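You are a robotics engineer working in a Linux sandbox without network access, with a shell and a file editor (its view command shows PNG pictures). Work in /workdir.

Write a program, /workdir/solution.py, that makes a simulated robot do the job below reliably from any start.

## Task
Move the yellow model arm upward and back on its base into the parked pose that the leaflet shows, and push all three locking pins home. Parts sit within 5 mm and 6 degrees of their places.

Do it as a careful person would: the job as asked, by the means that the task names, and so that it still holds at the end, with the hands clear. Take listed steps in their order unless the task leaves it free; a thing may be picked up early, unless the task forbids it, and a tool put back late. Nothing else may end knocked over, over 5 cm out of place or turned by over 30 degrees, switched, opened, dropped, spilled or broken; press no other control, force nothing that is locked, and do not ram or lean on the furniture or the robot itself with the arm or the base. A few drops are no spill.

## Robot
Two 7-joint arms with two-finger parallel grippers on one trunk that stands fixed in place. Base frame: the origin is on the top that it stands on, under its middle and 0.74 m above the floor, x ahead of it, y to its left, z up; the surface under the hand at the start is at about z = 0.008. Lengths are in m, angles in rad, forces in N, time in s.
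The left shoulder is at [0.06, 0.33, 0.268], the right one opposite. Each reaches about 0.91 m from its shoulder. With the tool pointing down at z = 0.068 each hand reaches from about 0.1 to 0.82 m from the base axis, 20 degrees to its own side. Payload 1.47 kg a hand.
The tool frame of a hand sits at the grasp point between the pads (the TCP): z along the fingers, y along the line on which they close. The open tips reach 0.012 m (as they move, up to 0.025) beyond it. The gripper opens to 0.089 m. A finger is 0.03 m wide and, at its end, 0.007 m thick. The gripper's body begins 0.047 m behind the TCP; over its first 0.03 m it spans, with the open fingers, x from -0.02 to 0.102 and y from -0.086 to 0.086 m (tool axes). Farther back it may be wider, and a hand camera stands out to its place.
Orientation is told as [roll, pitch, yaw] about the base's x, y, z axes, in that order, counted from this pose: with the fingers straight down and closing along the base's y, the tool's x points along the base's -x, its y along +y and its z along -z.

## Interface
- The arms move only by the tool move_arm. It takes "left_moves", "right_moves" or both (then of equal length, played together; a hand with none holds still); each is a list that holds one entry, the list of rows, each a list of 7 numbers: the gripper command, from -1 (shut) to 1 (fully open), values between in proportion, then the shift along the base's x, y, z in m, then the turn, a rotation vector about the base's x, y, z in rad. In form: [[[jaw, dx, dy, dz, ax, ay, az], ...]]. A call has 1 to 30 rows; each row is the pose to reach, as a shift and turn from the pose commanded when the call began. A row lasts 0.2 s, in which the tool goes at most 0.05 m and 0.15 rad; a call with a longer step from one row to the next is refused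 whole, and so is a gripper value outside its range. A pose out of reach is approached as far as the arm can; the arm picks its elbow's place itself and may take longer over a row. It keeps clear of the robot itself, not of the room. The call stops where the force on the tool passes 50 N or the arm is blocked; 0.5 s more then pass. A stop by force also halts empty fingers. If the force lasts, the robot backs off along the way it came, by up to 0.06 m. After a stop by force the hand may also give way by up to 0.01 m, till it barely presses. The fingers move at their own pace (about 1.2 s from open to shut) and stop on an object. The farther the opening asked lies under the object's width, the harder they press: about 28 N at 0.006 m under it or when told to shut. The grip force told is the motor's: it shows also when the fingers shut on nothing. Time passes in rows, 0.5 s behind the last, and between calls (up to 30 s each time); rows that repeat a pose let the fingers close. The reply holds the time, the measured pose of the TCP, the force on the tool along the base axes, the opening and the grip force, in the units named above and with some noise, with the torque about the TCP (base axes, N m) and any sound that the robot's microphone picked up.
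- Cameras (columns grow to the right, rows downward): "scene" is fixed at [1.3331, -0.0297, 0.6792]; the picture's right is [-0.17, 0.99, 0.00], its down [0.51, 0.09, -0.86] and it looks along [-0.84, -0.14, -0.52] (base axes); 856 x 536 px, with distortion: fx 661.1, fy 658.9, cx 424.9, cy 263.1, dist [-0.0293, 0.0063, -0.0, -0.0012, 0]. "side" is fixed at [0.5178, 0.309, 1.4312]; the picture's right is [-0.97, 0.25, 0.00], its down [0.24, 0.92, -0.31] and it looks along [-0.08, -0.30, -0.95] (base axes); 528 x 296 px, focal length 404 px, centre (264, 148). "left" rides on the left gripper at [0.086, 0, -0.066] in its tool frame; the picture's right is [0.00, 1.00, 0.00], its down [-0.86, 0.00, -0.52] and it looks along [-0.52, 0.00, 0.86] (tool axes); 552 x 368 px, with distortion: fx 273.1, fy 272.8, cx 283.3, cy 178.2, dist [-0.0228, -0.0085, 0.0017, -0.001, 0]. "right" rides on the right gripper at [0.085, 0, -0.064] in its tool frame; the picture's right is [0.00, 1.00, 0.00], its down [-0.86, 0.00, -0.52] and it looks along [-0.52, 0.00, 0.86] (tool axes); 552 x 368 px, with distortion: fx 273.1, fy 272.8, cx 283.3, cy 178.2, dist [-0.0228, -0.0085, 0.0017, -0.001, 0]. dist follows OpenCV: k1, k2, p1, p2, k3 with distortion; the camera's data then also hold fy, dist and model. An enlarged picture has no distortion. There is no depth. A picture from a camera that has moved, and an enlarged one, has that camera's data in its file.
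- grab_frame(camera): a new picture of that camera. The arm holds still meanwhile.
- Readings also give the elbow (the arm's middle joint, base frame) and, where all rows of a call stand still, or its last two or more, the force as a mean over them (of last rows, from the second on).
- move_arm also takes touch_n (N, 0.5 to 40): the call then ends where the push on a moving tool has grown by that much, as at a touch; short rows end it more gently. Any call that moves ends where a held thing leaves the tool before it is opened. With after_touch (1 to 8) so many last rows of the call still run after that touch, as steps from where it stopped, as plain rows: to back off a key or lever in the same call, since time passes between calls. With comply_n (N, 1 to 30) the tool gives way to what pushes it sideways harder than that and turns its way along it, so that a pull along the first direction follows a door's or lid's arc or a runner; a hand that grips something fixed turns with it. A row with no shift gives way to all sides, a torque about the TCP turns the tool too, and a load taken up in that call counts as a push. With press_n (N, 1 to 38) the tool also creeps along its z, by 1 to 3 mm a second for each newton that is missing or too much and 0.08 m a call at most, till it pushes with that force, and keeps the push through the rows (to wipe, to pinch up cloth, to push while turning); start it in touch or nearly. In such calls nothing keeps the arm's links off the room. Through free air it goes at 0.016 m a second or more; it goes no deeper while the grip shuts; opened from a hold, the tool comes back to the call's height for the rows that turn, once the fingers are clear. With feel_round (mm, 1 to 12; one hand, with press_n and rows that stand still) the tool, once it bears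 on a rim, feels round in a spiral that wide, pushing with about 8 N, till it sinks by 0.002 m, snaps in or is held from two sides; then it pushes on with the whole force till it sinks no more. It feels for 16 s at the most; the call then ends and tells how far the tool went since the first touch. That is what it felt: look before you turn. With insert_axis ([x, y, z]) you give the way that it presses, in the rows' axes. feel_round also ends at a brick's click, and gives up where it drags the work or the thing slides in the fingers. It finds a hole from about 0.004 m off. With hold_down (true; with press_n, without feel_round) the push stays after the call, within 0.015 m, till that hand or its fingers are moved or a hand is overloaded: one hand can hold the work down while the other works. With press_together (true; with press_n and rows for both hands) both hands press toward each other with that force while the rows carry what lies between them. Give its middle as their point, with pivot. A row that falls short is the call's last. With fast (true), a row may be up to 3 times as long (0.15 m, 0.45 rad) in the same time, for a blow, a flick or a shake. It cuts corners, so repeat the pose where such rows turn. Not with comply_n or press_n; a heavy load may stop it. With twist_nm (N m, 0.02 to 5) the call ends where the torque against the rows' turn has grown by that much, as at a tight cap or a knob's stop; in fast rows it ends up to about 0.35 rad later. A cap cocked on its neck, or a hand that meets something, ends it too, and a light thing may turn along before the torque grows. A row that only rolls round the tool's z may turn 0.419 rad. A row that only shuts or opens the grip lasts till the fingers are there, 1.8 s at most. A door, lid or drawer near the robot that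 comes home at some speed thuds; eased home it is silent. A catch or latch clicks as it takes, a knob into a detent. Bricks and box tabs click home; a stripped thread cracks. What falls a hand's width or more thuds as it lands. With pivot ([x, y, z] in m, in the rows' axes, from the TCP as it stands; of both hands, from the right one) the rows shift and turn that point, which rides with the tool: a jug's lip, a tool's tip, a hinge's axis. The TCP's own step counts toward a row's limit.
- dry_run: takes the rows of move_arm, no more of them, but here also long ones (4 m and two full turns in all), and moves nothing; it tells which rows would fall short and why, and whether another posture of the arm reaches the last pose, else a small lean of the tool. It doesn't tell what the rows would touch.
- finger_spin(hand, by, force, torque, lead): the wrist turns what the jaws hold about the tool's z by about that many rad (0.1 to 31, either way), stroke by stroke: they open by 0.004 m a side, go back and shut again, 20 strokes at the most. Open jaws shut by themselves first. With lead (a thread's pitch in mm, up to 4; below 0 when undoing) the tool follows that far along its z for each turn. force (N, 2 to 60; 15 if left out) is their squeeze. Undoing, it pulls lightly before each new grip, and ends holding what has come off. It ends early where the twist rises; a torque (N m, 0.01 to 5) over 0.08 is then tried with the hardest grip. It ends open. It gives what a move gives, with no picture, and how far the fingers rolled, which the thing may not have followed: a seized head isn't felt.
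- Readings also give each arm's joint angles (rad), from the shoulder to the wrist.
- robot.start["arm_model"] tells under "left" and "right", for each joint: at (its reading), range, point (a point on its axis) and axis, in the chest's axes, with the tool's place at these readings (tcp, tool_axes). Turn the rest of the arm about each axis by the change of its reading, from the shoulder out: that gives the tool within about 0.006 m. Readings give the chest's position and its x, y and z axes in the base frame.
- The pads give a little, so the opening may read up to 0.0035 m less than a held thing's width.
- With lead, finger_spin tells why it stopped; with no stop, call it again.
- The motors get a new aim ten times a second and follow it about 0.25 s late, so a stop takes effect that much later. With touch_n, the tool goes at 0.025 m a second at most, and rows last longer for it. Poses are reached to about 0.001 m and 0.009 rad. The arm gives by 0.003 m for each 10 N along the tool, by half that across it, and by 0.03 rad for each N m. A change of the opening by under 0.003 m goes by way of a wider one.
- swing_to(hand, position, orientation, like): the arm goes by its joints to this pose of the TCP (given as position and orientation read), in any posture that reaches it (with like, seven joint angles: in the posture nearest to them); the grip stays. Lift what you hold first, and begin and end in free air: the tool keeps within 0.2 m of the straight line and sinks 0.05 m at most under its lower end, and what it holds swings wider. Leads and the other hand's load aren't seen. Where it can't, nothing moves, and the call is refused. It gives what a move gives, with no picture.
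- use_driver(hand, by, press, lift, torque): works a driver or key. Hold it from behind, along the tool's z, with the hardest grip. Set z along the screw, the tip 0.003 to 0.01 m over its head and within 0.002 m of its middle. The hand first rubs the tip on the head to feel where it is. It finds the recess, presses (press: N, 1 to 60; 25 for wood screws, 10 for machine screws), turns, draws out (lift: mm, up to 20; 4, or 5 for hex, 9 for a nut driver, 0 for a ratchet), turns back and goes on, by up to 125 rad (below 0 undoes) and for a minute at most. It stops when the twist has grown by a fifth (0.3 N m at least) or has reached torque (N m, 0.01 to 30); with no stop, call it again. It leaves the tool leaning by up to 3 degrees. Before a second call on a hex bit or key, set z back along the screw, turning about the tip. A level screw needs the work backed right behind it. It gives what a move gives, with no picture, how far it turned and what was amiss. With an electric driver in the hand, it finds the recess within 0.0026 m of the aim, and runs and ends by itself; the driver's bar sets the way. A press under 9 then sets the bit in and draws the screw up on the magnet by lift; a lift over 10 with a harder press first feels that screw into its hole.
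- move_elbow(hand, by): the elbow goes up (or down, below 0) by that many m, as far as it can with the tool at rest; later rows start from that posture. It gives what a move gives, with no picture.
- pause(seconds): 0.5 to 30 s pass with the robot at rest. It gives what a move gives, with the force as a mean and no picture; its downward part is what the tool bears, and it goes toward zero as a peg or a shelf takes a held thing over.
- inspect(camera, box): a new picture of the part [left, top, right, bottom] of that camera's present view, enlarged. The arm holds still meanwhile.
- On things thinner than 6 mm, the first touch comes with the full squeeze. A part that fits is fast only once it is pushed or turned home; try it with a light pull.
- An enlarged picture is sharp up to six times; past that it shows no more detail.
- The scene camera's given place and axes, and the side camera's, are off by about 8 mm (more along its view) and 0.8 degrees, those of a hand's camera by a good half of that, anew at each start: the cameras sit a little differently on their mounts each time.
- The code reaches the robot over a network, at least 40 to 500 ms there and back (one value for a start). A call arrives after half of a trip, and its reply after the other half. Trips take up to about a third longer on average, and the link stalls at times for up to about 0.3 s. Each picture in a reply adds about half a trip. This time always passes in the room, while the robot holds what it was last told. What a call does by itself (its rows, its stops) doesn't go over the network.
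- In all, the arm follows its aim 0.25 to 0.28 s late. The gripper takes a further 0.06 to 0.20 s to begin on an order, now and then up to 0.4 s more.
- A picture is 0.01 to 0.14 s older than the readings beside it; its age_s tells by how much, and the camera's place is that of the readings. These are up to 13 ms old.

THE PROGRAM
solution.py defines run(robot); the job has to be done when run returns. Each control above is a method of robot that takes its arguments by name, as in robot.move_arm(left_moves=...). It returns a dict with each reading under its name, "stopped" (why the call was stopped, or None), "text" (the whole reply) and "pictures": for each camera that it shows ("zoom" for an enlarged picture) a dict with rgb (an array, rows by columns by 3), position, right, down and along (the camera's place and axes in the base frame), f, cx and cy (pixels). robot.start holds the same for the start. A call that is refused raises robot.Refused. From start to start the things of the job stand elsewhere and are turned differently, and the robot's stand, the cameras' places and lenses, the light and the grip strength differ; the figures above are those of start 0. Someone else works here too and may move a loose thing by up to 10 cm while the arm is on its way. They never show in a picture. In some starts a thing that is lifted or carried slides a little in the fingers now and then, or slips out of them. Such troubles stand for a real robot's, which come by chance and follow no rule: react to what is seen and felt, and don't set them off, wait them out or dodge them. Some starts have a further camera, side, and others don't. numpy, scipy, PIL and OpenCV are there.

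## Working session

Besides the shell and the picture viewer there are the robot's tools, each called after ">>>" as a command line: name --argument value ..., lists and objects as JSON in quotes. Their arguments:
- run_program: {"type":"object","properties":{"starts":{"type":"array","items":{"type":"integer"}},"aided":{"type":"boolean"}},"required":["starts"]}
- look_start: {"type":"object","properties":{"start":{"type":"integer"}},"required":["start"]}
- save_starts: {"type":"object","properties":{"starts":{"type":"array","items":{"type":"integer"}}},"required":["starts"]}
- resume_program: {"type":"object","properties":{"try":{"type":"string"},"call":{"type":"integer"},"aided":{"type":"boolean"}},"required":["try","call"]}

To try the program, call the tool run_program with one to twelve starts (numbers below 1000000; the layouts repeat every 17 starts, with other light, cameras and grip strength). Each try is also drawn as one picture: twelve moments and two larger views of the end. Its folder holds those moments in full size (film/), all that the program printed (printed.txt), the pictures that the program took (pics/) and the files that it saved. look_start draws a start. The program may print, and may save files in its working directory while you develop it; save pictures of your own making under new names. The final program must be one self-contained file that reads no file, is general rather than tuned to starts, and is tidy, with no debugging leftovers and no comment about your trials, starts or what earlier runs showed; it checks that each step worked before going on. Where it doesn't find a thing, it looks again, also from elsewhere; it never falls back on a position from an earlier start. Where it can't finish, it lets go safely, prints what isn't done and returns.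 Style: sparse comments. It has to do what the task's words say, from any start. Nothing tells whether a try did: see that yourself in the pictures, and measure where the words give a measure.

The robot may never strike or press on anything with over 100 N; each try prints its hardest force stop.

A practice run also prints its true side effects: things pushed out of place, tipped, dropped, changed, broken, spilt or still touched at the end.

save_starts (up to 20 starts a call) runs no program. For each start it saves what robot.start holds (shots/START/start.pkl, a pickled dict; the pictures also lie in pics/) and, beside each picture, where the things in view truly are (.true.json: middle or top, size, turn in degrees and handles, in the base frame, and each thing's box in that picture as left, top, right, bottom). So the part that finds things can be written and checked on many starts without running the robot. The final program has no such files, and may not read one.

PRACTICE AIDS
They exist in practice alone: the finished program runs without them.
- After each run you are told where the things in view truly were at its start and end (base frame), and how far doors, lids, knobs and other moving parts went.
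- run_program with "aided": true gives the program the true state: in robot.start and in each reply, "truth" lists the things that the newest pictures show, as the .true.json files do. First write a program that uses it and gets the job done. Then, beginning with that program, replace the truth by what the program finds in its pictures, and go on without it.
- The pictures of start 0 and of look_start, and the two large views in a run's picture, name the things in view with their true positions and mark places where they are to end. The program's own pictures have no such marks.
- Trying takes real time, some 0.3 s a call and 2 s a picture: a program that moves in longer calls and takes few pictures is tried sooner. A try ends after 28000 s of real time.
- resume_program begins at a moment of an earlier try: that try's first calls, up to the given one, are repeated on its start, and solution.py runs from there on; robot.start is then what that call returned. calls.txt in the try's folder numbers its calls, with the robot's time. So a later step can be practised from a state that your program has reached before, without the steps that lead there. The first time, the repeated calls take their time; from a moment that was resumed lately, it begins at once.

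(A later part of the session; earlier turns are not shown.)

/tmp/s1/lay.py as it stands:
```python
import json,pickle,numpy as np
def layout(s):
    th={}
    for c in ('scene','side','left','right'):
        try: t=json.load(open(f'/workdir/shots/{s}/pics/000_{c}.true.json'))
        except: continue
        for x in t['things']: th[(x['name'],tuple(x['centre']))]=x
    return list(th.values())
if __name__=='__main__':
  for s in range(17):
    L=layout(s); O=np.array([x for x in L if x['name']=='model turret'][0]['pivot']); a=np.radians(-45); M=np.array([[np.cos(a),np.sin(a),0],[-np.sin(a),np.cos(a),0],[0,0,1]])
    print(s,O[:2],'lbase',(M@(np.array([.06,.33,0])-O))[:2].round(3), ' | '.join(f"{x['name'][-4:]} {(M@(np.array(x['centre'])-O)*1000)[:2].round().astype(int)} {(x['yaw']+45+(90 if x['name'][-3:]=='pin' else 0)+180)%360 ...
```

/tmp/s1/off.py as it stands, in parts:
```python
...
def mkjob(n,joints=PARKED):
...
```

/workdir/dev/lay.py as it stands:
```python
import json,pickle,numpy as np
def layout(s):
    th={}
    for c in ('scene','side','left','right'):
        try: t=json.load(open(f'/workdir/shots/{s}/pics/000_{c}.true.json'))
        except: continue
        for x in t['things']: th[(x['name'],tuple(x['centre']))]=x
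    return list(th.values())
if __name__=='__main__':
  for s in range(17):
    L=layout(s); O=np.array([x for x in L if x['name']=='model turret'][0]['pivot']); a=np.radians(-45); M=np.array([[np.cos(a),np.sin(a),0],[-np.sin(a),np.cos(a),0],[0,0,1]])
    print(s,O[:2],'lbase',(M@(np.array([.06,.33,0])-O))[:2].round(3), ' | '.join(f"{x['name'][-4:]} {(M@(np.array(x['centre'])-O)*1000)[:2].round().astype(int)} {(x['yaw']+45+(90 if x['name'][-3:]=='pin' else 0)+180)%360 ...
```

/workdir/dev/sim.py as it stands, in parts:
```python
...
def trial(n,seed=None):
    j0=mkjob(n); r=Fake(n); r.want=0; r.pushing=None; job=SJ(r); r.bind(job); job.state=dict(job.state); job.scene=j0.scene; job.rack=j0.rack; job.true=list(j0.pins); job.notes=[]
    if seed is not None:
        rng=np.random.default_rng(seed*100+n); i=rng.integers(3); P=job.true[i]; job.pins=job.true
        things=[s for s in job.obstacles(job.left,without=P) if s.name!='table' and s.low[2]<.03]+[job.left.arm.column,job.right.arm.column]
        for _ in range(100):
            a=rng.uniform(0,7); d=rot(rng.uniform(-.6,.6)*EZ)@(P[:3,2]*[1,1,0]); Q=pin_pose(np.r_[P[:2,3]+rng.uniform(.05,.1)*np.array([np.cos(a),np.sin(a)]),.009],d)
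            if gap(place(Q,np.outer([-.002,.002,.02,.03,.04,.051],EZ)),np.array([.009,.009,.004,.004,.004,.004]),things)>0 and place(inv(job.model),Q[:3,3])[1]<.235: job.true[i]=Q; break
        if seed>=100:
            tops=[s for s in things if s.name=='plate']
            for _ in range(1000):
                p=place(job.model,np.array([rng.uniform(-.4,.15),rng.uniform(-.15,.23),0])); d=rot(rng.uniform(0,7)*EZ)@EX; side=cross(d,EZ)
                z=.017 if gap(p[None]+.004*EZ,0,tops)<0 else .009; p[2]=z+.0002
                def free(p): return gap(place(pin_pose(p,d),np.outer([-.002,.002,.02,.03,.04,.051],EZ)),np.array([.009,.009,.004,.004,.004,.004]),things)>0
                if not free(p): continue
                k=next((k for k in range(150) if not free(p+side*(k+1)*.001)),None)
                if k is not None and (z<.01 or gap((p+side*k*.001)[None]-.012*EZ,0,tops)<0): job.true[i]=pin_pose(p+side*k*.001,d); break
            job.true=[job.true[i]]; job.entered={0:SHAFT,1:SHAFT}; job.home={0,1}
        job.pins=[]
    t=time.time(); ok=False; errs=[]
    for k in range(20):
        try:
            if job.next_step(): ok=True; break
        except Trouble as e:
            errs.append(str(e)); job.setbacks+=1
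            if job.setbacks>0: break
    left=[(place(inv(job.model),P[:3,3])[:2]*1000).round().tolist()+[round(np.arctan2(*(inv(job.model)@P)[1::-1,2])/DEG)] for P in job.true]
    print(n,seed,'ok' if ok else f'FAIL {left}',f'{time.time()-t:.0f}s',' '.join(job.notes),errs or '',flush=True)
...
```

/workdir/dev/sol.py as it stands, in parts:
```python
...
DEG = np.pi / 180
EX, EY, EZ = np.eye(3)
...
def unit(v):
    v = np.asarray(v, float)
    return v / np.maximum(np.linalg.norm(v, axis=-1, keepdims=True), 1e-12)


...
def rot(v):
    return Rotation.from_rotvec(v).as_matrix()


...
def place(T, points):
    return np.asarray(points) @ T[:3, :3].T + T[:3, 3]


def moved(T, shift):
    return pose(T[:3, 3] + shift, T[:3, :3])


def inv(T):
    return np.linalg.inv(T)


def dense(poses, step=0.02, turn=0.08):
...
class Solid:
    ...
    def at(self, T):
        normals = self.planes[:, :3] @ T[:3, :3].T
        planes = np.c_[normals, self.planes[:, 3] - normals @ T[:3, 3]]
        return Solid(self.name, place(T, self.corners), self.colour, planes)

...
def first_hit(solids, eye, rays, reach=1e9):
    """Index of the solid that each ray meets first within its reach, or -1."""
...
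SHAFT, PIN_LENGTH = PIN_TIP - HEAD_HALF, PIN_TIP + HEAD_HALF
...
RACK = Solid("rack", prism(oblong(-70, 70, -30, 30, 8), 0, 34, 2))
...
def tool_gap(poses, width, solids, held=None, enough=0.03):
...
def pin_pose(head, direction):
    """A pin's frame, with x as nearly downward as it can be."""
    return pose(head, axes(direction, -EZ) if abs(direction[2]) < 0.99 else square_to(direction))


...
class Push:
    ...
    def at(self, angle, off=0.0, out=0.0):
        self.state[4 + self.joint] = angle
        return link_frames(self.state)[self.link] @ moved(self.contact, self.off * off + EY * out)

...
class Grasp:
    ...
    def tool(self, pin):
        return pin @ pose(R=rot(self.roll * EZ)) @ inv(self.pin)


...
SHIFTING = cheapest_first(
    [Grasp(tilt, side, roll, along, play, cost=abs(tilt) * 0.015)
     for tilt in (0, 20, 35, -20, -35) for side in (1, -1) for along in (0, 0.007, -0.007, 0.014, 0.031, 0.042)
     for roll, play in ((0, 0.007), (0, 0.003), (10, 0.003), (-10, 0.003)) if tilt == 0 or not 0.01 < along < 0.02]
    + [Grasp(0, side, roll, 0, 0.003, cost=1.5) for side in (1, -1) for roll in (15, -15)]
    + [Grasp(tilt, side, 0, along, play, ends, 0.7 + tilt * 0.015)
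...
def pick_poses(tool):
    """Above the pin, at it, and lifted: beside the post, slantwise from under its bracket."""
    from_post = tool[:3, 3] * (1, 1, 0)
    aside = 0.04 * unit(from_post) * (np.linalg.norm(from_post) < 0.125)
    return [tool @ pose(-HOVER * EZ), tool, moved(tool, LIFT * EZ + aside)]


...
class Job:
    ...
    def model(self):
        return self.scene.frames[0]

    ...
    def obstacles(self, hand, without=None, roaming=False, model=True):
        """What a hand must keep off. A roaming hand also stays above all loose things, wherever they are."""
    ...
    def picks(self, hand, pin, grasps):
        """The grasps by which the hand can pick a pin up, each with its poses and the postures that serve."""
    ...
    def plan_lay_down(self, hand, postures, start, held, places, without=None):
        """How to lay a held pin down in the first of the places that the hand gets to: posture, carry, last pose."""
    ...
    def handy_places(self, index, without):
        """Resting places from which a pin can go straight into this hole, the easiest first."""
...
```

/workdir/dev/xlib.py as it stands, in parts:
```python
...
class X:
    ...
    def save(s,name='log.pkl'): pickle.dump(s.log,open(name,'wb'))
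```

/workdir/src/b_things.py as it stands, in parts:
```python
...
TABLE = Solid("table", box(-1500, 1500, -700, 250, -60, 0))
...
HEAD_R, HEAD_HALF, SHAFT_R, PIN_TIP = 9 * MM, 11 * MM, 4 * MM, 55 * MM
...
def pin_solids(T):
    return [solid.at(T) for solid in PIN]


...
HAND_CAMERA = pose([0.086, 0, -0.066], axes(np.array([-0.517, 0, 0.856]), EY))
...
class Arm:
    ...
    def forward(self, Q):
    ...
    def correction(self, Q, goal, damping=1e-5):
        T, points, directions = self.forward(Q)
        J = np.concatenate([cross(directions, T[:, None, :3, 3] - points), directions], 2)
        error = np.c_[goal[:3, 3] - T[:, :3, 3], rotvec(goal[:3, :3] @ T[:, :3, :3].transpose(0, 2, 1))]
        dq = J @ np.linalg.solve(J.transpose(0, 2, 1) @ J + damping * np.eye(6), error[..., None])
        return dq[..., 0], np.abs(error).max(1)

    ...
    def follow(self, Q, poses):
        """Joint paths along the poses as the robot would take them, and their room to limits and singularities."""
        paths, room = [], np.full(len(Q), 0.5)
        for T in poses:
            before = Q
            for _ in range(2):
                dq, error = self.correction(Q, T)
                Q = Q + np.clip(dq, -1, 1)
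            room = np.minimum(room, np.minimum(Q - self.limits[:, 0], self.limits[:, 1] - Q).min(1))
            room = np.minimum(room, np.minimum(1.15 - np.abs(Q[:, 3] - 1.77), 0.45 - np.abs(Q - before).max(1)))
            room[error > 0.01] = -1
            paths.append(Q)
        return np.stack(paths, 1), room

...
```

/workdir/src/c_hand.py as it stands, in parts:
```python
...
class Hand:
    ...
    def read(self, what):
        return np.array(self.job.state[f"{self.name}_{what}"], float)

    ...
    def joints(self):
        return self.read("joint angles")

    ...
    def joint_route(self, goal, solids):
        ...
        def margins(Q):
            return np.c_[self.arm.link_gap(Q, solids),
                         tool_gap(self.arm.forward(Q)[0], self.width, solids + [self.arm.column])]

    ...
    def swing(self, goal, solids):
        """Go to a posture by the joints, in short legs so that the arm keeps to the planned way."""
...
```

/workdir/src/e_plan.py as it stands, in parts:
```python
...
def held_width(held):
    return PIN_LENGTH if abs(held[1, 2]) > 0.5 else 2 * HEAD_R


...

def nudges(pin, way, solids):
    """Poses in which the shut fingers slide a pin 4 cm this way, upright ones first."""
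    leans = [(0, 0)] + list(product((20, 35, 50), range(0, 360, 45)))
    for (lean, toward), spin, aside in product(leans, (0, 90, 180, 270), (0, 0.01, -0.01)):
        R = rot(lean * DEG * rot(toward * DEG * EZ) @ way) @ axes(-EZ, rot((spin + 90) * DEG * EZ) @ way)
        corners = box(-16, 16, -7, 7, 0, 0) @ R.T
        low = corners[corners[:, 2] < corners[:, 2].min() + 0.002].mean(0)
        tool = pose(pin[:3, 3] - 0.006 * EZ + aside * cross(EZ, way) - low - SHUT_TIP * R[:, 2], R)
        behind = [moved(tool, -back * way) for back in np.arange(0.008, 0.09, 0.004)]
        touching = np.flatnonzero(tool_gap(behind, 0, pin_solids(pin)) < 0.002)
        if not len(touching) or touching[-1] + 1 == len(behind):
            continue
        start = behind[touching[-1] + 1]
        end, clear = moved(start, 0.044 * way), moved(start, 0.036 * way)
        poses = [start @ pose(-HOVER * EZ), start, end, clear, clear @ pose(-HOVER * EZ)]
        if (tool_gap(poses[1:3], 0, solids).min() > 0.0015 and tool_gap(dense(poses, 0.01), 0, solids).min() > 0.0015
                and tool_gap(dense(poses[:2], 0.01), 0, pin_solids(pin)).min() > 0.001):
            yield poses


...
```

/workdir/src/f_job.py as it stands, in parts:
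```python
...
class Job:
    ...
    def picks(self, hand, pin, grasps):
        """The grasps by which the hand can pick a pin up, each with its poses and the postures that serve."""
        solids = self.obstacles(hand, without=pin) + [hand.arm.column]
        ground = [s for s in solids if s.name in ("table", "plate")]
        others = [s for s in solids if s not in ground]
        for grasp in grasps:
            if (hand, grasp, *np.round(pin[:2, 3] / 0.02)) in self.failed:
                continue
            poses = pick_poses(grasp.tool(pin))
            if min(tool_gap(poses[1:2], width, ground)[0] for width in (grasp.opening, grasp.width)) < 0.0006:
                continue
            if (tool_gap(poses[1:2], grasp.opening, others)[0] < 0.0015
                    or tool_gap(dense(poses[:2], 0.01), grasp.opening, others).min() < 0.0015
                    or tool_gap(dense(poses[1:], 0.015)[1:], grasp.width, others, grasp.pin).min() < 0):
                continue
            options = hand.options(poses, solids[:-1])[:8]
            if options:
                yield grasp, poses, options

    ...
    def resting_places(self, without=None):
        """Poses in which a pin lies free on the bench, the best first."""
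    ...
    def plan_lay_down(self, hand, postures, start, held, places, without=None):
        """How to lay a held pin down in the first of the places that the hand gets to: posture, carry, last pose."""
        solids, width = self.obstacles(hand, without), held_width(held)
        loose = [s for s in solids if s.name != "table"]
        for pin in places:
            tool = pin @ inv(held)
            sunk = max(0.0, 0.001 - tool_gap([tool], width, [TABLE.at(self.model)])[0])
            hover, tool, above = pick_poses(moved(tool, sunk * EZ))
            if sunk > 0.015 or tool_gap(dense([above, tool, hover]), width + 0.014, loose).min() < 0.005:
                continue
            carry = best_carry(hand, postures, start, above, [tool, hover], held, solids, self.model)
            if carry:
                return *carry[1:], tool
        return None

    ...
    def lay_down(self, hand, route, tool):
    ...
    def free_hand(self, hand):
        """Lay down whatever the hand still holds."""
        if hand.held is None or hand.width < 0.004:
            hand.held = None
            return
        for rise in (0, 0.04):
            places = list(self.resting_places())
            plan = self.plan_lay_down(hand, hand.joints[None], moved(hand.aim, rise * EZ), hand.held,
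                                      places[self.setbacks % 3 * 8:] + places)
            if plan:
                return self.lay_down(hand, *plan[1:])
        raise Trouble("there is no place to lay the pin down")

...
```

View /workdir/runs/023_start1019/film.png

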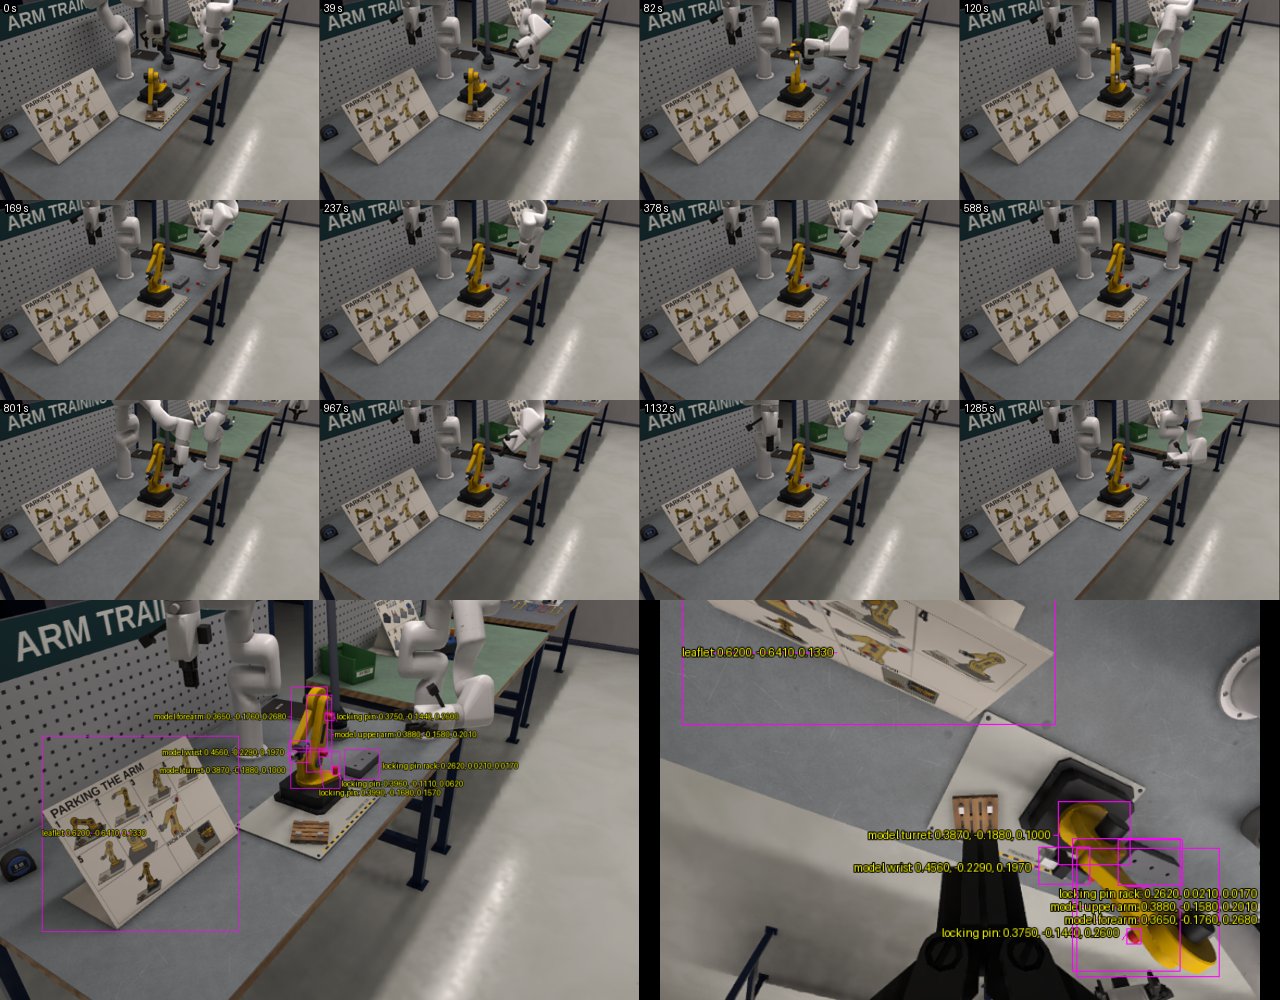

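```bash
cd /workdir; awk '{printf "%s:%s:%s ", $1,int($2),substr($4,1,2)}' runs/023_start1019/calls.txt | fold -w 220; echo; ls runs/023_start1019/pics/*.png | xargs -n1 basename | tr '\n' ' '
```

```text
1:3:mo 2:4:mo 3:7:sw 4:9:sw 5:11:sw 6:13:sw 7:14:mo 8:16:sw 9:17:mo 10:17:gr 11:20:sw 12:22:sw 13:24:sw 14:26:sw 15:29:sw 16:30:mo 17:30:in 18:33:sw 19:35:sw 20:37:sw 21:38:mo 22:39:in 23:41:sw 24:42:sw 25:44:sw 26:45:mo
 27:46:in 28:46:in 29:46:in 30:55:mo 31:57:sw 32:59:mo 33:61:mo 34:69:mo 35:70:mo 36:72:mo 37:73:gr 38:73:in 39:76:sw 40:78:sw 41:79:mo 42:82:mo 43:87:mo 44:88:mo 45:90:mo 46:91:gr 47:91:in 48:94:mo 49:95:sw 50:97:mo 51:
99:mo 52:101:mo 53:105:mo 54:107:mo 55:108:mo 56:110:mo 57:111:in 58:111:in 59:114:mo 60:115:sw 61:117:mo 62:119:mo 63:122:mo 64:124:mo 65:126:mo 66:126:in 67:127:in 68:129:sw 69:130:sw 70:132:sw 71:133:mo 72:134:gr 73:1
34:in 74:135:in 75:135:in 76:140:mo 77:142:sw 78:143:sw 79:145:sw 80:146:mo 81:146:gr 82:147:in 83:148:dr 84:149:mo 85:151:mo 86:154:mo 87:155:mo 88:157:mo 89:158:mo 90:159:sw 91:161:sw 92:162:mo 93:162:gr 94:163:in 95:1
68:mo 96:170:sw 97:171:sw 98:172:mo 99:173:gr 100:173:in 101:175:sw 102:177:sw 103:178:mo 104:178:gr 105:183:sw 106:185:mo 107:185:gr 108:185:in 109:186:dr 110:187:mo 111:190:mo 112:192:mo 113:193:mo 114:195:mo 115:200:m
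o 116:201:in 117:203:mo 118:208:mo 119:209:mo 120:211:mo 121:213:mo 122:215:mo 123:217:mo 124:221:mo 125:224:mo 126:225:sw 127:227:sw 128:228:sw 129:229:mo 130:230:gr 131:235:mo 132:236:sw 133:238:sw 134:239:sw 135:240:m
o 136:241:gr 137:241:in 138:243:sw 139:245:sw 140:246:mo 141:246:gr 142:252:sw 143:254:sw 144:255:mo 145:255:gr 146:256:in 147:256:dr 148:258:mo 149:260:mo 150:262:mo 151:264:mo 152:265:mo 153:270:mo 154:271:mo 155:273:s
w 156:275:sw 157:276:mo 158:276:gr 159:277:in 160:282:mo 161:284:sw 162:286:sw 163:288:sw 164:289:mo 165:289:gr 166:290:in 167:290:dr 168:292:mo 169:294:mo 170:296:mo 171:298:mo 172:299:mo 173:305:mo 174:305:in 175:307:m
o 176:312:mo 177:313:mo 178:315:mo 179:317:mo 180:318:mo 181:323:mo 182:326:mo 183:328:sw 184:330:sw 185:331:mo 186:331:gr 187:334:sw 188:336:sw 189:337:sw 190:339:mo 191:358:sw 192:360:sw 193:362:sw 194:364:sw 195:366:s
w 196:367:mo 197:367:gr 198:370:sw 199:372:sw 200:374:sw 201:376:sw 202:378:mo 203:378:gr 204:378:in 205:381:sw 206:383:sw 207:385:sw 208:387:mo 209:405:sw 210:407:sw 211:409:sw 212:411:sw 213:412:mo 214:412:gr 215:413:i
n 216:415:mo 217:417:mo 218:421:mo 219:424:mo 220:426:sw 221:428:sw 222:431:sw 223:433:sw 224:434:mo 225:434:gr 226:435:in 227:438:sw 228:439:sw 229:441:sw 230:443:mo 231:475:sw 232:476:sw 233:478:sw 234:479:sw 235:481:s
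w 236:482:mo 237:482:in 238:485:sw 239:487:sw 240:489:sw 241:492:sw 242:493:mo 243:493:in 244:496:mo 245:498:sw 246:500:sw 247:501:mo 248:501:gr 249:504:sw 250:506:sw 251:509:sw 252:510:mo 253:512:sw 254:514:sw 255:516:s
w 256:518:mo 257:518:gr 258:519:in 259:520:sw 260:522:sw 261:524:sw 262:526:mo 263:558:sw 264:559:sw 265:561:sw 266:563:sw 267:564:sw 268:566:mo 269:566:gr 270:567:in 271:568:mo 272:571:mo 273:575:mo 274:577:mo 275:580:s
w 276:581:sw 277:583:sw 278:585:sw 279:587:sw 280:589:mo 281:591:sw 282:593:sw 283:595:sw 284:597:mo 285:597:gr 286:598:in 287:600:sw 288:602:sw 289:604:sw 290:606:mo 291:637:mo 292:638:sw 293:641:sw 294:642:sw 295:644:m
o 296:644:gr 297:645:in 298:648:sw 299:649:sw 300:651:sw 301:653:mo 302:671:sw 303:673:sw 304:675:sw 305:678:sw 306:679:sw 307:681:mo 308:681:gr 309:682:mo 310:685:sw 311:687:sw 312:689:sw 313:691:sw 314:693:mo 315:693:g
r 316:693:in 317:695:sw 318:697:sw 319:699:sw 320:701:mo 321:719:sw 322:720:sw 323:722:sw 324:724:sw 325:727:sw 326:728:mo 327:728:gr 328:729:in 329:731:mo 330:733:mo 331:737:mo 332:740:mo 333:741:mo 334:743:sw 335:746:s
w 336:748:sw 337:750:sw 338:751:mo 339:752:gr 340:752:in 341:754:sw 342:756:sw 343:759:sw 344:761:mo 345:792:sw 346:794:sw 347:797:sw 348:798:mo 349:798:gr 350:801:sw 351:803:sw 352:806:sw 353:807:mo 354:809:sw 355:811:s
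w 356:813:sw 357:814:mo 358:814:gr 359:815:in 360:818:sw 361:820:sw 362:822:sw 363:824:mo 364:856:sw 365:857:sw 366:859:sw 367:861:mo 368:861:gr 369:863:sw 370:865:sw 371:867:sw 372:868:mo 373:870:sw 374:871:sw 375:873:s
w 376:876:mo 377:876:gr 378:876:in 379:879:sw 380:881:sw 381:883:sw 382:885:mo 383:916:mo 384:918:sw 385:920:sw 386:921:sw 387:923:mo 388:924:gr 389:924:in 390:927:sw 391:928:sw 392:930:sw 393:932:mo 394:949:sw 395:951:s
w 396:953:sw 397:955:sw 398:957:sw 399:958:mo 400:958:gr 401:960:mo 402:962:sw 403:964:sw 404:966:sw 405:968:sw 406:970:mo 407:970:gr 408:970:in 409:973:sw 410:974:sw 411:977:sw 412:979:mo 413:997:sw 414:999:sw 415:1001:
sw 416:1003:sw 417:1004:mo 418:1005:gr 419:1005:in 420:1007:mo 421:1010:mo 422:1014:mo 423:1016:mo 424:1017:mo 425:1020:sw 426:1022:sw 427:1024:sw 428:1026:sw 429:1027:mo 430:1028:gr 431:1028:in 432:1031:sw 433:1033:sw 4
34:1035:sw 435:1036:mo 436:1069:sw 437:1071:sw 438:1074:sw 439:1075:mo 440:1075:gr 441:1078:sw 442:1080:sw 443:1083:sw 444:1084:mo 445:1085:sw 446:1088:sw 447:1089:sw 448:1091:mo 449:1091:gr 450:1092:in 451:1095:sw 452:1
096:sw 453:1098:sw 454:1100:mo 455:1132:sw 456:1133:sw 457:1136:sw 458:1137:sw 459:1139:sw 460:1141:mo 461:1141:gr 462:1141:in 463:1143:mo 464:1146:mo 465:1150:mo 466:1153:mo 467:1155:sw 468:1156:sw 469:1159:sw 470:1160:
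sw 471:1162:sw 472:1164:mo 473:1166:sw 474:1168:sw 475:1170:sw 476:1171:mo 477:1172:gr 478:1172:in 479:1178:mo 480:1181:sw 481:1183:sw 482:1186:sw 483:1187:mo 484:1187:gr 485:1188:in 486:1188:dr 487:1189:mo 488:1192:mo 4
89:1194:mo 490:1196:mo 491:1197:mo 492:1201:mo 493:1204:mo 494:1206:mo 495:1208:mo 496:1210:mo 497:1211:mo 498:1213:sw 499:1216:sw 500:1218:sw 501:1220:sw 502:1221:mo 503:1222:gr 504:1222:in 505:1224:mo 506:1226:sw 507:1
228:sw 508:1230:sw 509:1232:mo 510:1232:gr 511:1232:in 512:1233:dr 513:1234:mo 514:1237:mo 515:1239:mo 516:1241:mo 517:1242:mo 518:1248:mo 519:1249:in 520:1251:mo 521:1255:mo 522:1257:mo 523:1259:mo 524:1261:mo 525:1262:
mo 526:1268:mo 527:1270:mo 528:1271:mo 529:1274:mo 530:1276:sw 531:1278:sw 532:1281:sw 533:1282:mo 534:1282:in 535:1283:in 536:1283:in 537:1284:gr 538:1284:in 
000_left.png 000_right.png 000_scene.png 000_side.png 012_left.png 021_zoom.png 028_zoom.png 034_zoom.png 035_zoom.png 036_zoom.png 047_left.png 048_zoom.png 059_left.png 060_zoom.png 073_zoom.png 074_zoom.png 085_zoom.png 086_zoom.png 092_left.png 093_zoom.png 094_zoom.png 095_zoom.png 102_left.png 103_zoom.png 116_left.png 117_zoom.png 123_left.png 124_zoom.png 129_left.png 132_left.png 133_zoom.png 143_zoom.png 159_left.png 166_left.png 167_zoom.png 171_left.png 176_left.png 177_zoom.png 190_left.png 191_zoom.png 198_left.png 199_zoom.png 208_zoom.png 221_left.png 234_left.png 241_left.png 242_zoom.png 253_left.png 254_zoom.png 265_left.png 266_zoom.png 278_zoom.png 284_zoom.png 290_right.png 299_left.png 300_zoom.png 312_right.png 313_zoom.png 329_left.png 330_zoom.png 341_left.png 342_zoom.png 354_left.png 361_left.png 362_zoom.png 374_left.png 375_zoom.png 386_left.png 387_zoom.png 397_right.png 407_left.png 408_zoom.png 418_right.png 427_left.png 428_zoom.png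 439_left.png 440_zoom.png 451_left.png 459_left.png 460_zoom.png 470_left.png 471_zoom.png 483_left.png 484_zoom.png 494_right.png 503_left.png 504_zoom.png 516_right.png 517_zoom.png 532_left.png 533_zoom.png 539_left.png 540_zoom.png 559_left.png 560_zoom.png 566_left.png 567_zoom.png 575_zoom.png 591_zoom.png 592_zoom.png 593_zoom.png 594_left.png 595_zoom.png 
```

```bash
cd /workdir/runs/023_start1019/pics; python - <<'E'
from PIL import Image, ImageDraw
names="191_zoom 221_left 234_left 241_left 242_zoom 254_zoom 266_zoom 290_right 300_zoom 312_right 313_zoom 330_zoom 342_zoom 354_left 362_zoom 375_zoom 387_zoom 397_right 408_zoom 428_zoom 440_zoom 460_zoom 471_zoom 484_zoom 504_zoom 517_zoom 533_zoom 540_zoom".split()
W,H=330,220; im=Image.new('RGB',(W*5,H*6))
for i,n in enumerate(names):
    t=Image.open(n+'.png').convert('RGB').resize((W,H)); ImageDraw.Draw(t).text((3,3),n,fill='yellow'); im.paste(t,(i%5*W,i//5*H))
im.save('/workdir/pics/s.png')
E
```

```text
(no output)
```

View /workdir/pics/s.png

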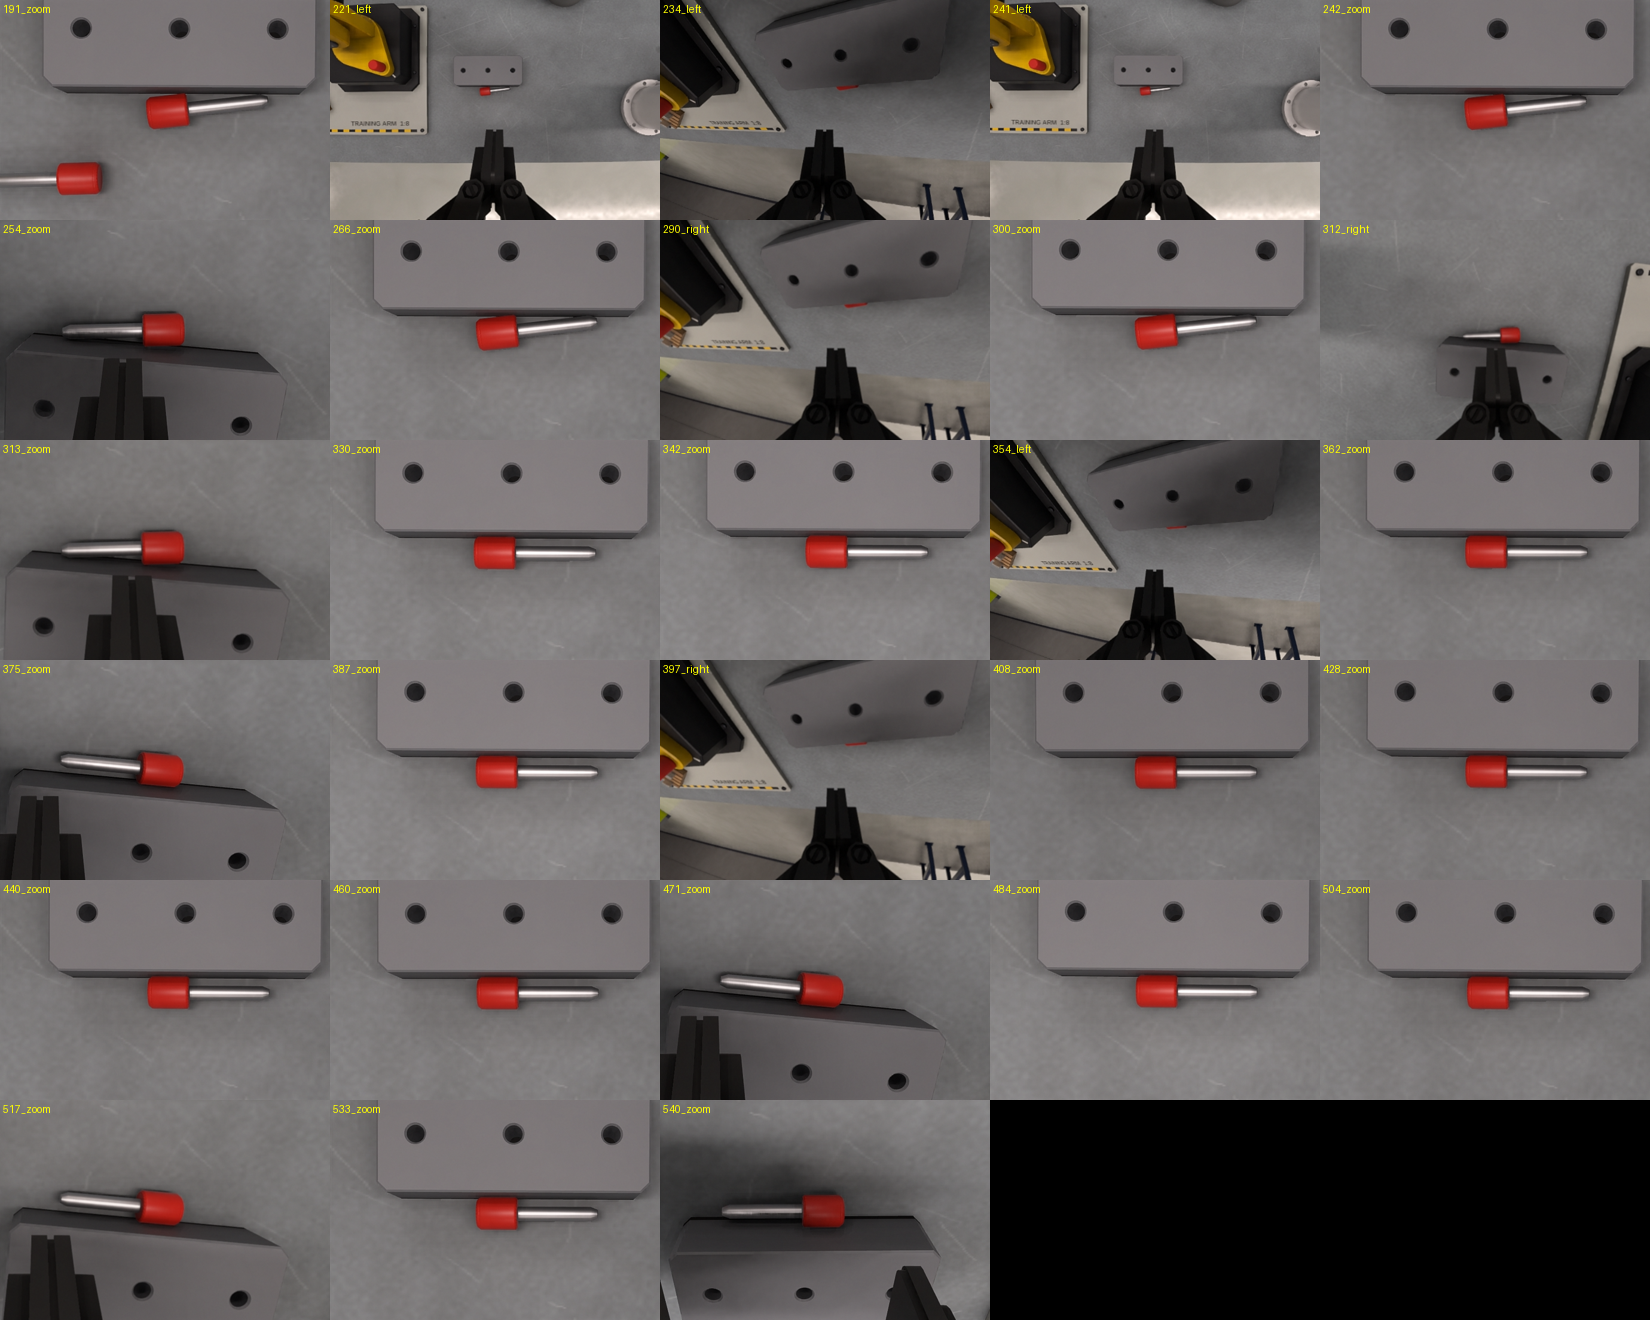

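```bash
cd /workdir/dev; cat > t17.py <<'E'
from off import *
import sys
for n,y,h in ((16,.0885,180),(16,.0875,187),(16,.0885,0),(2,.0885,180),(2,.0885,0)):
    job=mkjob(n); job.entered={0:SHAFT,1:SHAFT}
    pin=pin_pose(place(job.model,np.array([-.238,y+.0005,.009])),job.model[:3,:3]@rot(h*DEG*EZ)@EX); job.pins=[pin]
    t=time.time(); P=list(job.picks(job.left,pin,SHIFTING)); print(n,y,h,len(P),[(round(g.cost,2),g.width) for g,_,_ in P],'%.0fs'%(time.time()-t))
    t=time.time(); places=job.handy_places(2,pin); print('  places',len(places),'%.0fs'%(time.time()-t))
    for g,poses,options in P:
        t=time.time(); plan=job.plan_lay_down(job.left,np.array([l for _,_,l in options]),poses[2],g.pin,places,pin); print('   ',round(g.cost,2),g.pin[:3,3],g.pin[:3,2],len(options),plan is not None,'%.0fs'%(time.time()-t))
E
OMP_NUM_THREADS=1 timeout 550 python t17.py
```

```text
16 0.0885 180 0 [] 0s
  places 5 2s
16 0.0875 187 0 [] 0s
  places 5 2s
16 0.0885 0 0 [] 0s
  places 5 3s
2 0.0885 180 0 [] 0s
  places 8 22s
2 0.0885 0 0 [] 0s
  places 8 22s
```

```bash
cd /workdir/dev; cat > t18.py <<'E'
from off import *
job=mkjob(16); job.entered={0:SHAFT,1:SHAFT}; print((inv(job.model)@job.rack)[:3,3])
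pin=pin_pose(place(job.model,np.array([-.238,.089,.009])),job.model[:3,:3]@rot(180*DEG*EZ)@EX); job.pins=[pin]; hand=job.left
solids=job.obstacles(hand,without=pin)+[hand.arm.column]
for g in SHIFTING:
    if g.width>.05 and g.opening>.075 and g.pin[1,2]>0:
        poses=pick_poses(g.tool(pin)); T=inv(job.model)@poses[1]
        G={s.name:round(float(tool_gap(poses[1:2],g.opening,[s])[0]*1000),1) for s in solids if tool_gap(poses[1:2],g.opening,[s])[0]<.004}
        print(round(g.cost,2),g.pin[:3,3]*1000,'tcp',T[:3,3]*1000,'z',T[:3,2],'x',T[:3,0],G,tool_gap(dense(poses[:2],.01),g.opening,[RACK.at(job.rack)]).min(),tool_gap(dense(poses[1:],.015)[1:],g.width,[RACK.at(job.rack)],g.pin).min())
E
OMP_NUM_THREADS=1 timeout 550 python t18.py
```

```text
[-0.24  0.05  0.  ]
0.8 [  0.    -22.     12.287] tcp [-260.      89.      21.287] z [ 0.  0. -1.] x [-0. -1.  0.] {'rack': -7.2} -0.00720458146424488 -0.00720458146424488
0.8 [  0.    -22.     12.287] tcp [-260.      89.      21.287] z [ 0.  0. -1.] x [-0. -1.  0.] {'rack': -7.2} -0.00720458146424488 -0.00720458146424488
1.1 [ -5.474 -22.     15.656] tcp [-260.      89.211   25.584] z [-0.    -0.342 -0.94 ] x [-0.    -0.94   0.342] {'rack': -11.5} -0.011534790938556833 -0.00781887606878166
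1.1 [  5.474 -22.     15.656] tcp [-260.      88.789   25.584] z [ 0.     0.342 -0.94 ] x [-0.    -0.94  -0.342] {'rack': -6.9} -0.00778493872159533 -0.003933751235963651
1.28 [-12.    -22.     12.287] tcp [-260.      77.      21.287] z [ 0.  0. -1.] x [-0. -1.  0.] {'rack': -14.7} -0.01690558825506806 -0.016799999999999995
1.28 [ 12.    -22.     12.287] tcp [-260.     101.      21.287] z [ 0.  0. -1.] x [-0. -1.  0.] {} 0.0047954185357551304 -0.0002045814642448393
1.28 [ 12.    -22.     12.287] tcp [-260.     101.      21.287] z [ 0.  0. -1.] x [-0. -1.  0.] {} 0.0047954185357551304 -0.0002045814642448393
1.28 [-12.    -22.     12.287] tcp [-260.      77.      21.287] z [ 0.  0. -1.] x [-0. -1.  0.] {'rack': -14.7} -0.01690558825506806 -0.016799999999999995
1.33 [ -9.724 -22.     15.093] tcp [-260.      89.692   26.94 ] z [-0.    -0.574 -0.819] x [-0.    -0.819  0.574] {'rack': -11.1} -0.011068915440767386 -0.004089681454833235
1.33 [  9.724 -22.     15.093] tcp [-260.      88.308   26.94 ] z [ 0.     0.574 -0.819] x [-0.    -0.819 -0.574] {'rack': -9.3} -0.009602704479936441 -0.0019227168406233675
1.48 [-10.909 -22.     14.396] tcp [-260.      91.466   26.893] z [-0.    -0.707 -0.707] x [-0.    -0.707  0.707] {'rack': -8.2} -0.00820266593181515 -0.004134534034513138
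1.48 [ 10.909 -22.     14.396] tcp [-260.      86.534   26.893] z [ 0.     0.707 -0.707] x [-0.    -0.707 -0.707] {'table': -1.0, 'rack': -10.2} -0.01107112279903874 -0.0038897547070767535
```

```bash
cd /workdir; cp -r src dev/src_v1; python - <<'E'
def sub(p,a,b):
    s=open(p).read(); assert s.count(a)==1,(p,a); open(p,'w').write(s.replace(a,b))
sub('src/b_things.py','''            for _ in range(2):
                dq, error = self.correction(Q, T)
                Q = Q + np.clip(dq, -1, 1)
''','''            for _ in range(3):
                dq, error = self.correction(Q, T)
                Q = Q + np.clip(dq, -1, 1)
                if (error[room > 0] < 0.01).all():
                    break
''')
sub('src/c_hand.py','''tool_gap(self.arm.forward(Q)[0], self.width, solids + [self.arm.column])]''',
 '''tool_gap(self.arm.forward(Q)[0], self.width, solids + [self.arm.column], self.held)]''')
sub('src/e_plan.py','''def nudges(pin, way, solids):''','''def in_sight(pin, tool, solids):
    """Whether the hand's camera has a free line to the pin's head."""
    eye = (tool @ HAND_CAMERA)[:3, 3]
    sight = pin[None, :3, 3] - eye
    return first_hit(solids, eye, unit(sight), np.linalg.norm(sight) - HEAD_R)[0] < 0


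def lay_poses(held, places, solids):
    """Poses above, at and clear of each of the places where a pin held like this can be laid down."""
    table, others = ([s for s in solids if (s.name == "table") == kind] for kind in (True, False))
    for pin in places:
        tool = pin @ inv(held)
        sunk = max(0.0, 0.001 - tool_gap([tool], held_width(held), table)[0])
        poses = pick_poses(moved(tool, sunk * EZ))[::-1]
        if sunk < 0.015 and tool_gap(dense(poses), held_width(held) + 0.014, others).min() > 0.005:
            yield poses


def nudges(pin, way, solids):''')
sub('src/e_plan.py','''        touching = np.flatnonzero(tool_gap(behind, 0, pin_solids(pin)) < 0.002)
        if not len(touching) or touching[-1] + 1 == len(behind):
            continue
        start = behind[touching[-1] + 1]
''','''        touching = np.flatnonzero(tool_gap(behind, 0, pin_solids(pin)) < 0.002)
        if not len(touching) or touching[-1] + 1 == len(behind):
            continue
        start = behind[touching[-1] + 1]
        if tool_gap(dense([start, moved(start, 0.02 * way)], 0.003), 0, pin_solids(pin)[:1]).min() > -0.004:
            continue
''')
sub('src/e_plan.py','''                and tool_gap(dense(poses[:2], 0.01), 0, pin_solids(pin)).min() > 0.001):
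''','''                and tool_gap(dense(poses[:2], 0.01), 0, pin_solids(pin)).min() > 0.001
                and in_sight(pin, poses[0], solids)):
''')
sub('src/f_job.py','''            if (tool_gap(poses[1:2], grasp.opening, others)[0] < 0.0015
                    or tool_gap(dense(poses[:2], 0.01), grasp.opening, others).min() < 0.0015
                    or tool_gap(dense(poses[1:], 0.015)[1:], grasp.width, others, grasp.pin).min() < 0):
                continue
''','''            if (tool_gap(poses[1:2], grasp.opening, others)[0] < 0.0015 or not in_sight(pin, poses[0], others)
                    or tool_gap(dense(poses[:2], 0.01), grasp.opening, others).min() < 0.0015):
                continue
            lifting = tool_gap(dense(poses[1:], 0.015), grasp.width, others, grasp.pin)
            if lifting.min() < min(lifting[0], 0) - 0.0005:
                continue
''')
sub('src/f_job.py','''        solids, width = self.obstacles(hand, without), held_width(held)
        loose = [s for s in solids if s.name != "table"]
        for pin in places:
            tool = pin @ inv(held)
            sunk = max(0.0, 0.001 - tool_gap([tool], width, [TABLE.at(self.model)])[0])
            hover, tool, above = pick_poses(moved(tool, sunk * EZ))
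            if sunk > 0.015 or tool_gap(dense([above, tool, hover]), width + 0.014, loose).min() < 0.005:
                continue
            carry''','''        solids = self.obstacles(hand, without)
        for above, tool, hover in lay_poses(held, places, solids):
            carry''')
sub('src/f_job.py','''        for rise in (0, 0.04):
            places = list(self.resting_places())
            plan = self.plan_lay_down(hand, hand.joints[None], moved(hand.aim, rise * EZ), hand.held,
                                      places[self.setbacks % 3 * 8:] + places)
            if plan:
                return self.lay_down(hand, *plan[1:])
        raise''','''        places, solids = list(self.resting_places()), self.obstacles(hand)
        places = places[self.setbacks % 3 * 8:] + places[:self.setbacks % 3 * 8]
        for rise in (0, 0.04):
            plan = self.plan_lay_down(hand, hand.joints[None], moved(hand.aim, rise * EZ), hand.held, places)
            if plan:
                return self.lay_down(hand, *plan[1:])
        for poses in lay_poses(hand.held, places, solids):
            for _, posture, _ in hand.options(poses, solids)[:1]:
                hand.swing(posture, self.obstacles(hand, roaming=True))
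                return self.lay_down(hand, poses[:1], poses[1])
        raise''')
sub('dev/sim.py','''job.true[i]=pin_pose(p+side*k*.001,d); break''','''job.true[i]=pin_pose(p+side*(k+1.7)*.001,d); break''')
E
dev/mk.sh; cd dev; OMP_NUM_THREADS=1 python t16.py | sed -n 13,40p; OMP_NUM_THREADS=1 timeout 500 python t17.py
```

```text
planned 0.024444109017063266 0.008269671458932787 True
[0.195] [[ 1.009 -0.262 -0.203  2.725  2.188  0.51  -2.563]
 [ 0.995 -0.157 -0.206  2.724  2.269  0.579 -2.67 ]
 [ 0.981 -0.038 -0.216  2.72   2.342  0.68  -2.774]] [0.042 0.055 0.06 ]
held 0.024429176195165554 0.008079040639285245 True
[0.181] [[ 1.009 -0.262 -0.203  2.725  2.188  0.51  -2.563]
 [ 0.985 -0.151 -0.216  2.739  2.289  0.63  -2.706]
 [ 0.973 -0.028 -0.227  2.735  2.355  0.735 -2.803]] [0.042 0.053 0.06 ]
[[-3.054 -2.025 -3.054 -0.052 -3.054 -1.658 -3.054]
 [ 3.054  2.059  3.054  3.159  3.054  3.107  3.054]]
own [0.042] [0.015]
0 [-0.2  -0.06] -135 sunk 0.000 g -0.019
0 [-0.2  -0.06] 180 sunk 0.000 g -0.018
0 [-0.2  -0.06] -90 sunk 0.000 g 0.004
0 [-0.2  -0.06] 135 sunk 0.000 g 0.006 opt 14 | xxExxExxExxExxx
0 [-0.2  -0.06] 90 sunk 0.000 g -0.015
0 [-0.2  -0.06] -45 sunk 0.000 g 0.004
0 [-0.2  -0.06] 45 sunk 0.000 g -0.026
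0 [-0.2  -0.06] 0 sunk 0.000 g -0.012
0 [-0.2   0.14] -135 sunk 0.000 g 0.028 opt 12 | EEEEEEEEEEEExxE | xxExxEExEExEExE
0 [-0.2   0.14] 180 sunk 0.000 g 0.014 opt 17 | rEEEEEEEEEEErxE
0 [-0.2   0.14] 135 sunk 0.000 g -0.006
0 [-0.2   0.14] 90 sunk 0.000 g 0.004
0 [-0.2   0.14] -45 sunk 0.000 g 0.028 opt 4 | ExEExEExEExExxx | ExEExEExEExEExE
0 [-0.2   0.14] 45 sunk 0.000 g 0.004
0 [-0.16 -0.1 ] -135 sunk 0.000 g -0.019
0 [-0.16 -0.1 ] 180 sunk 0.000 g -0.011
0 [-0.16 -0.1 ] -90 sunk 0.000 g 0.004
16 0.0885 180 4 [(1.28, 0.066), (1.28, 0.066), (1.58, 0.066), (1.58, 0.066)] 0s
  places 5 2s
    1.28 [-0.012  0.022  0.012] [-0. -1. -0.] 8 True 0s
    1.28 [-0.012  0.022  0.012] [-0. -1. -0.] 8 True 0s
    1.58 [-0.012  0.022  0.012] [-0. -1. -0.] 8 True 0s
    1.58 [-0.012  0.022  0.012] [-0. -1. -0.] 8 True 0s
16 0.0875 187 0 [] 0s
  places 5 2s
16 0.0885 0 4 [(1.28, 0.066), (1.28, 0.066), (1.58, 0.066), (1.58, 0.066)] 0s
  places 5 2s
    1.28 [-0.012 -0.022  0.012] [0. 1. 0.] 8 True 0s
    1.28 [-0.012 -0.022  0.012] [0. 1. 0.] 8 True 0s
    1.58 [-0.012 -0.022  0.012] [0. 1. 0.] 8 True 0s
    1.58 [-0.012 -0.022  0.012] [0. 1. 0.] 8 True 0s
2 0.0885 180 0 [] 0s
  places 8 22s
2 0.0885 0 4 [(1.28, 0.066), (1.28, 0.066), (1.58, 0.066), (1.58, 0.066)] 0s
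  places 8 22s
    1.28 [-0.012 -0.022  0.012] [0. 1. 0.] 3 True 0s
    1.28 [-0.012 -0.022  0.012] [0. 1. 0.] 3 True 0s
    1.58 [-0.012 -0.022  0.012] [0. 1. 0.] 3 True 0s
    1.58 [-0.012 -0.022  0.012] [0. 1. 0.] 3 True 0s
```

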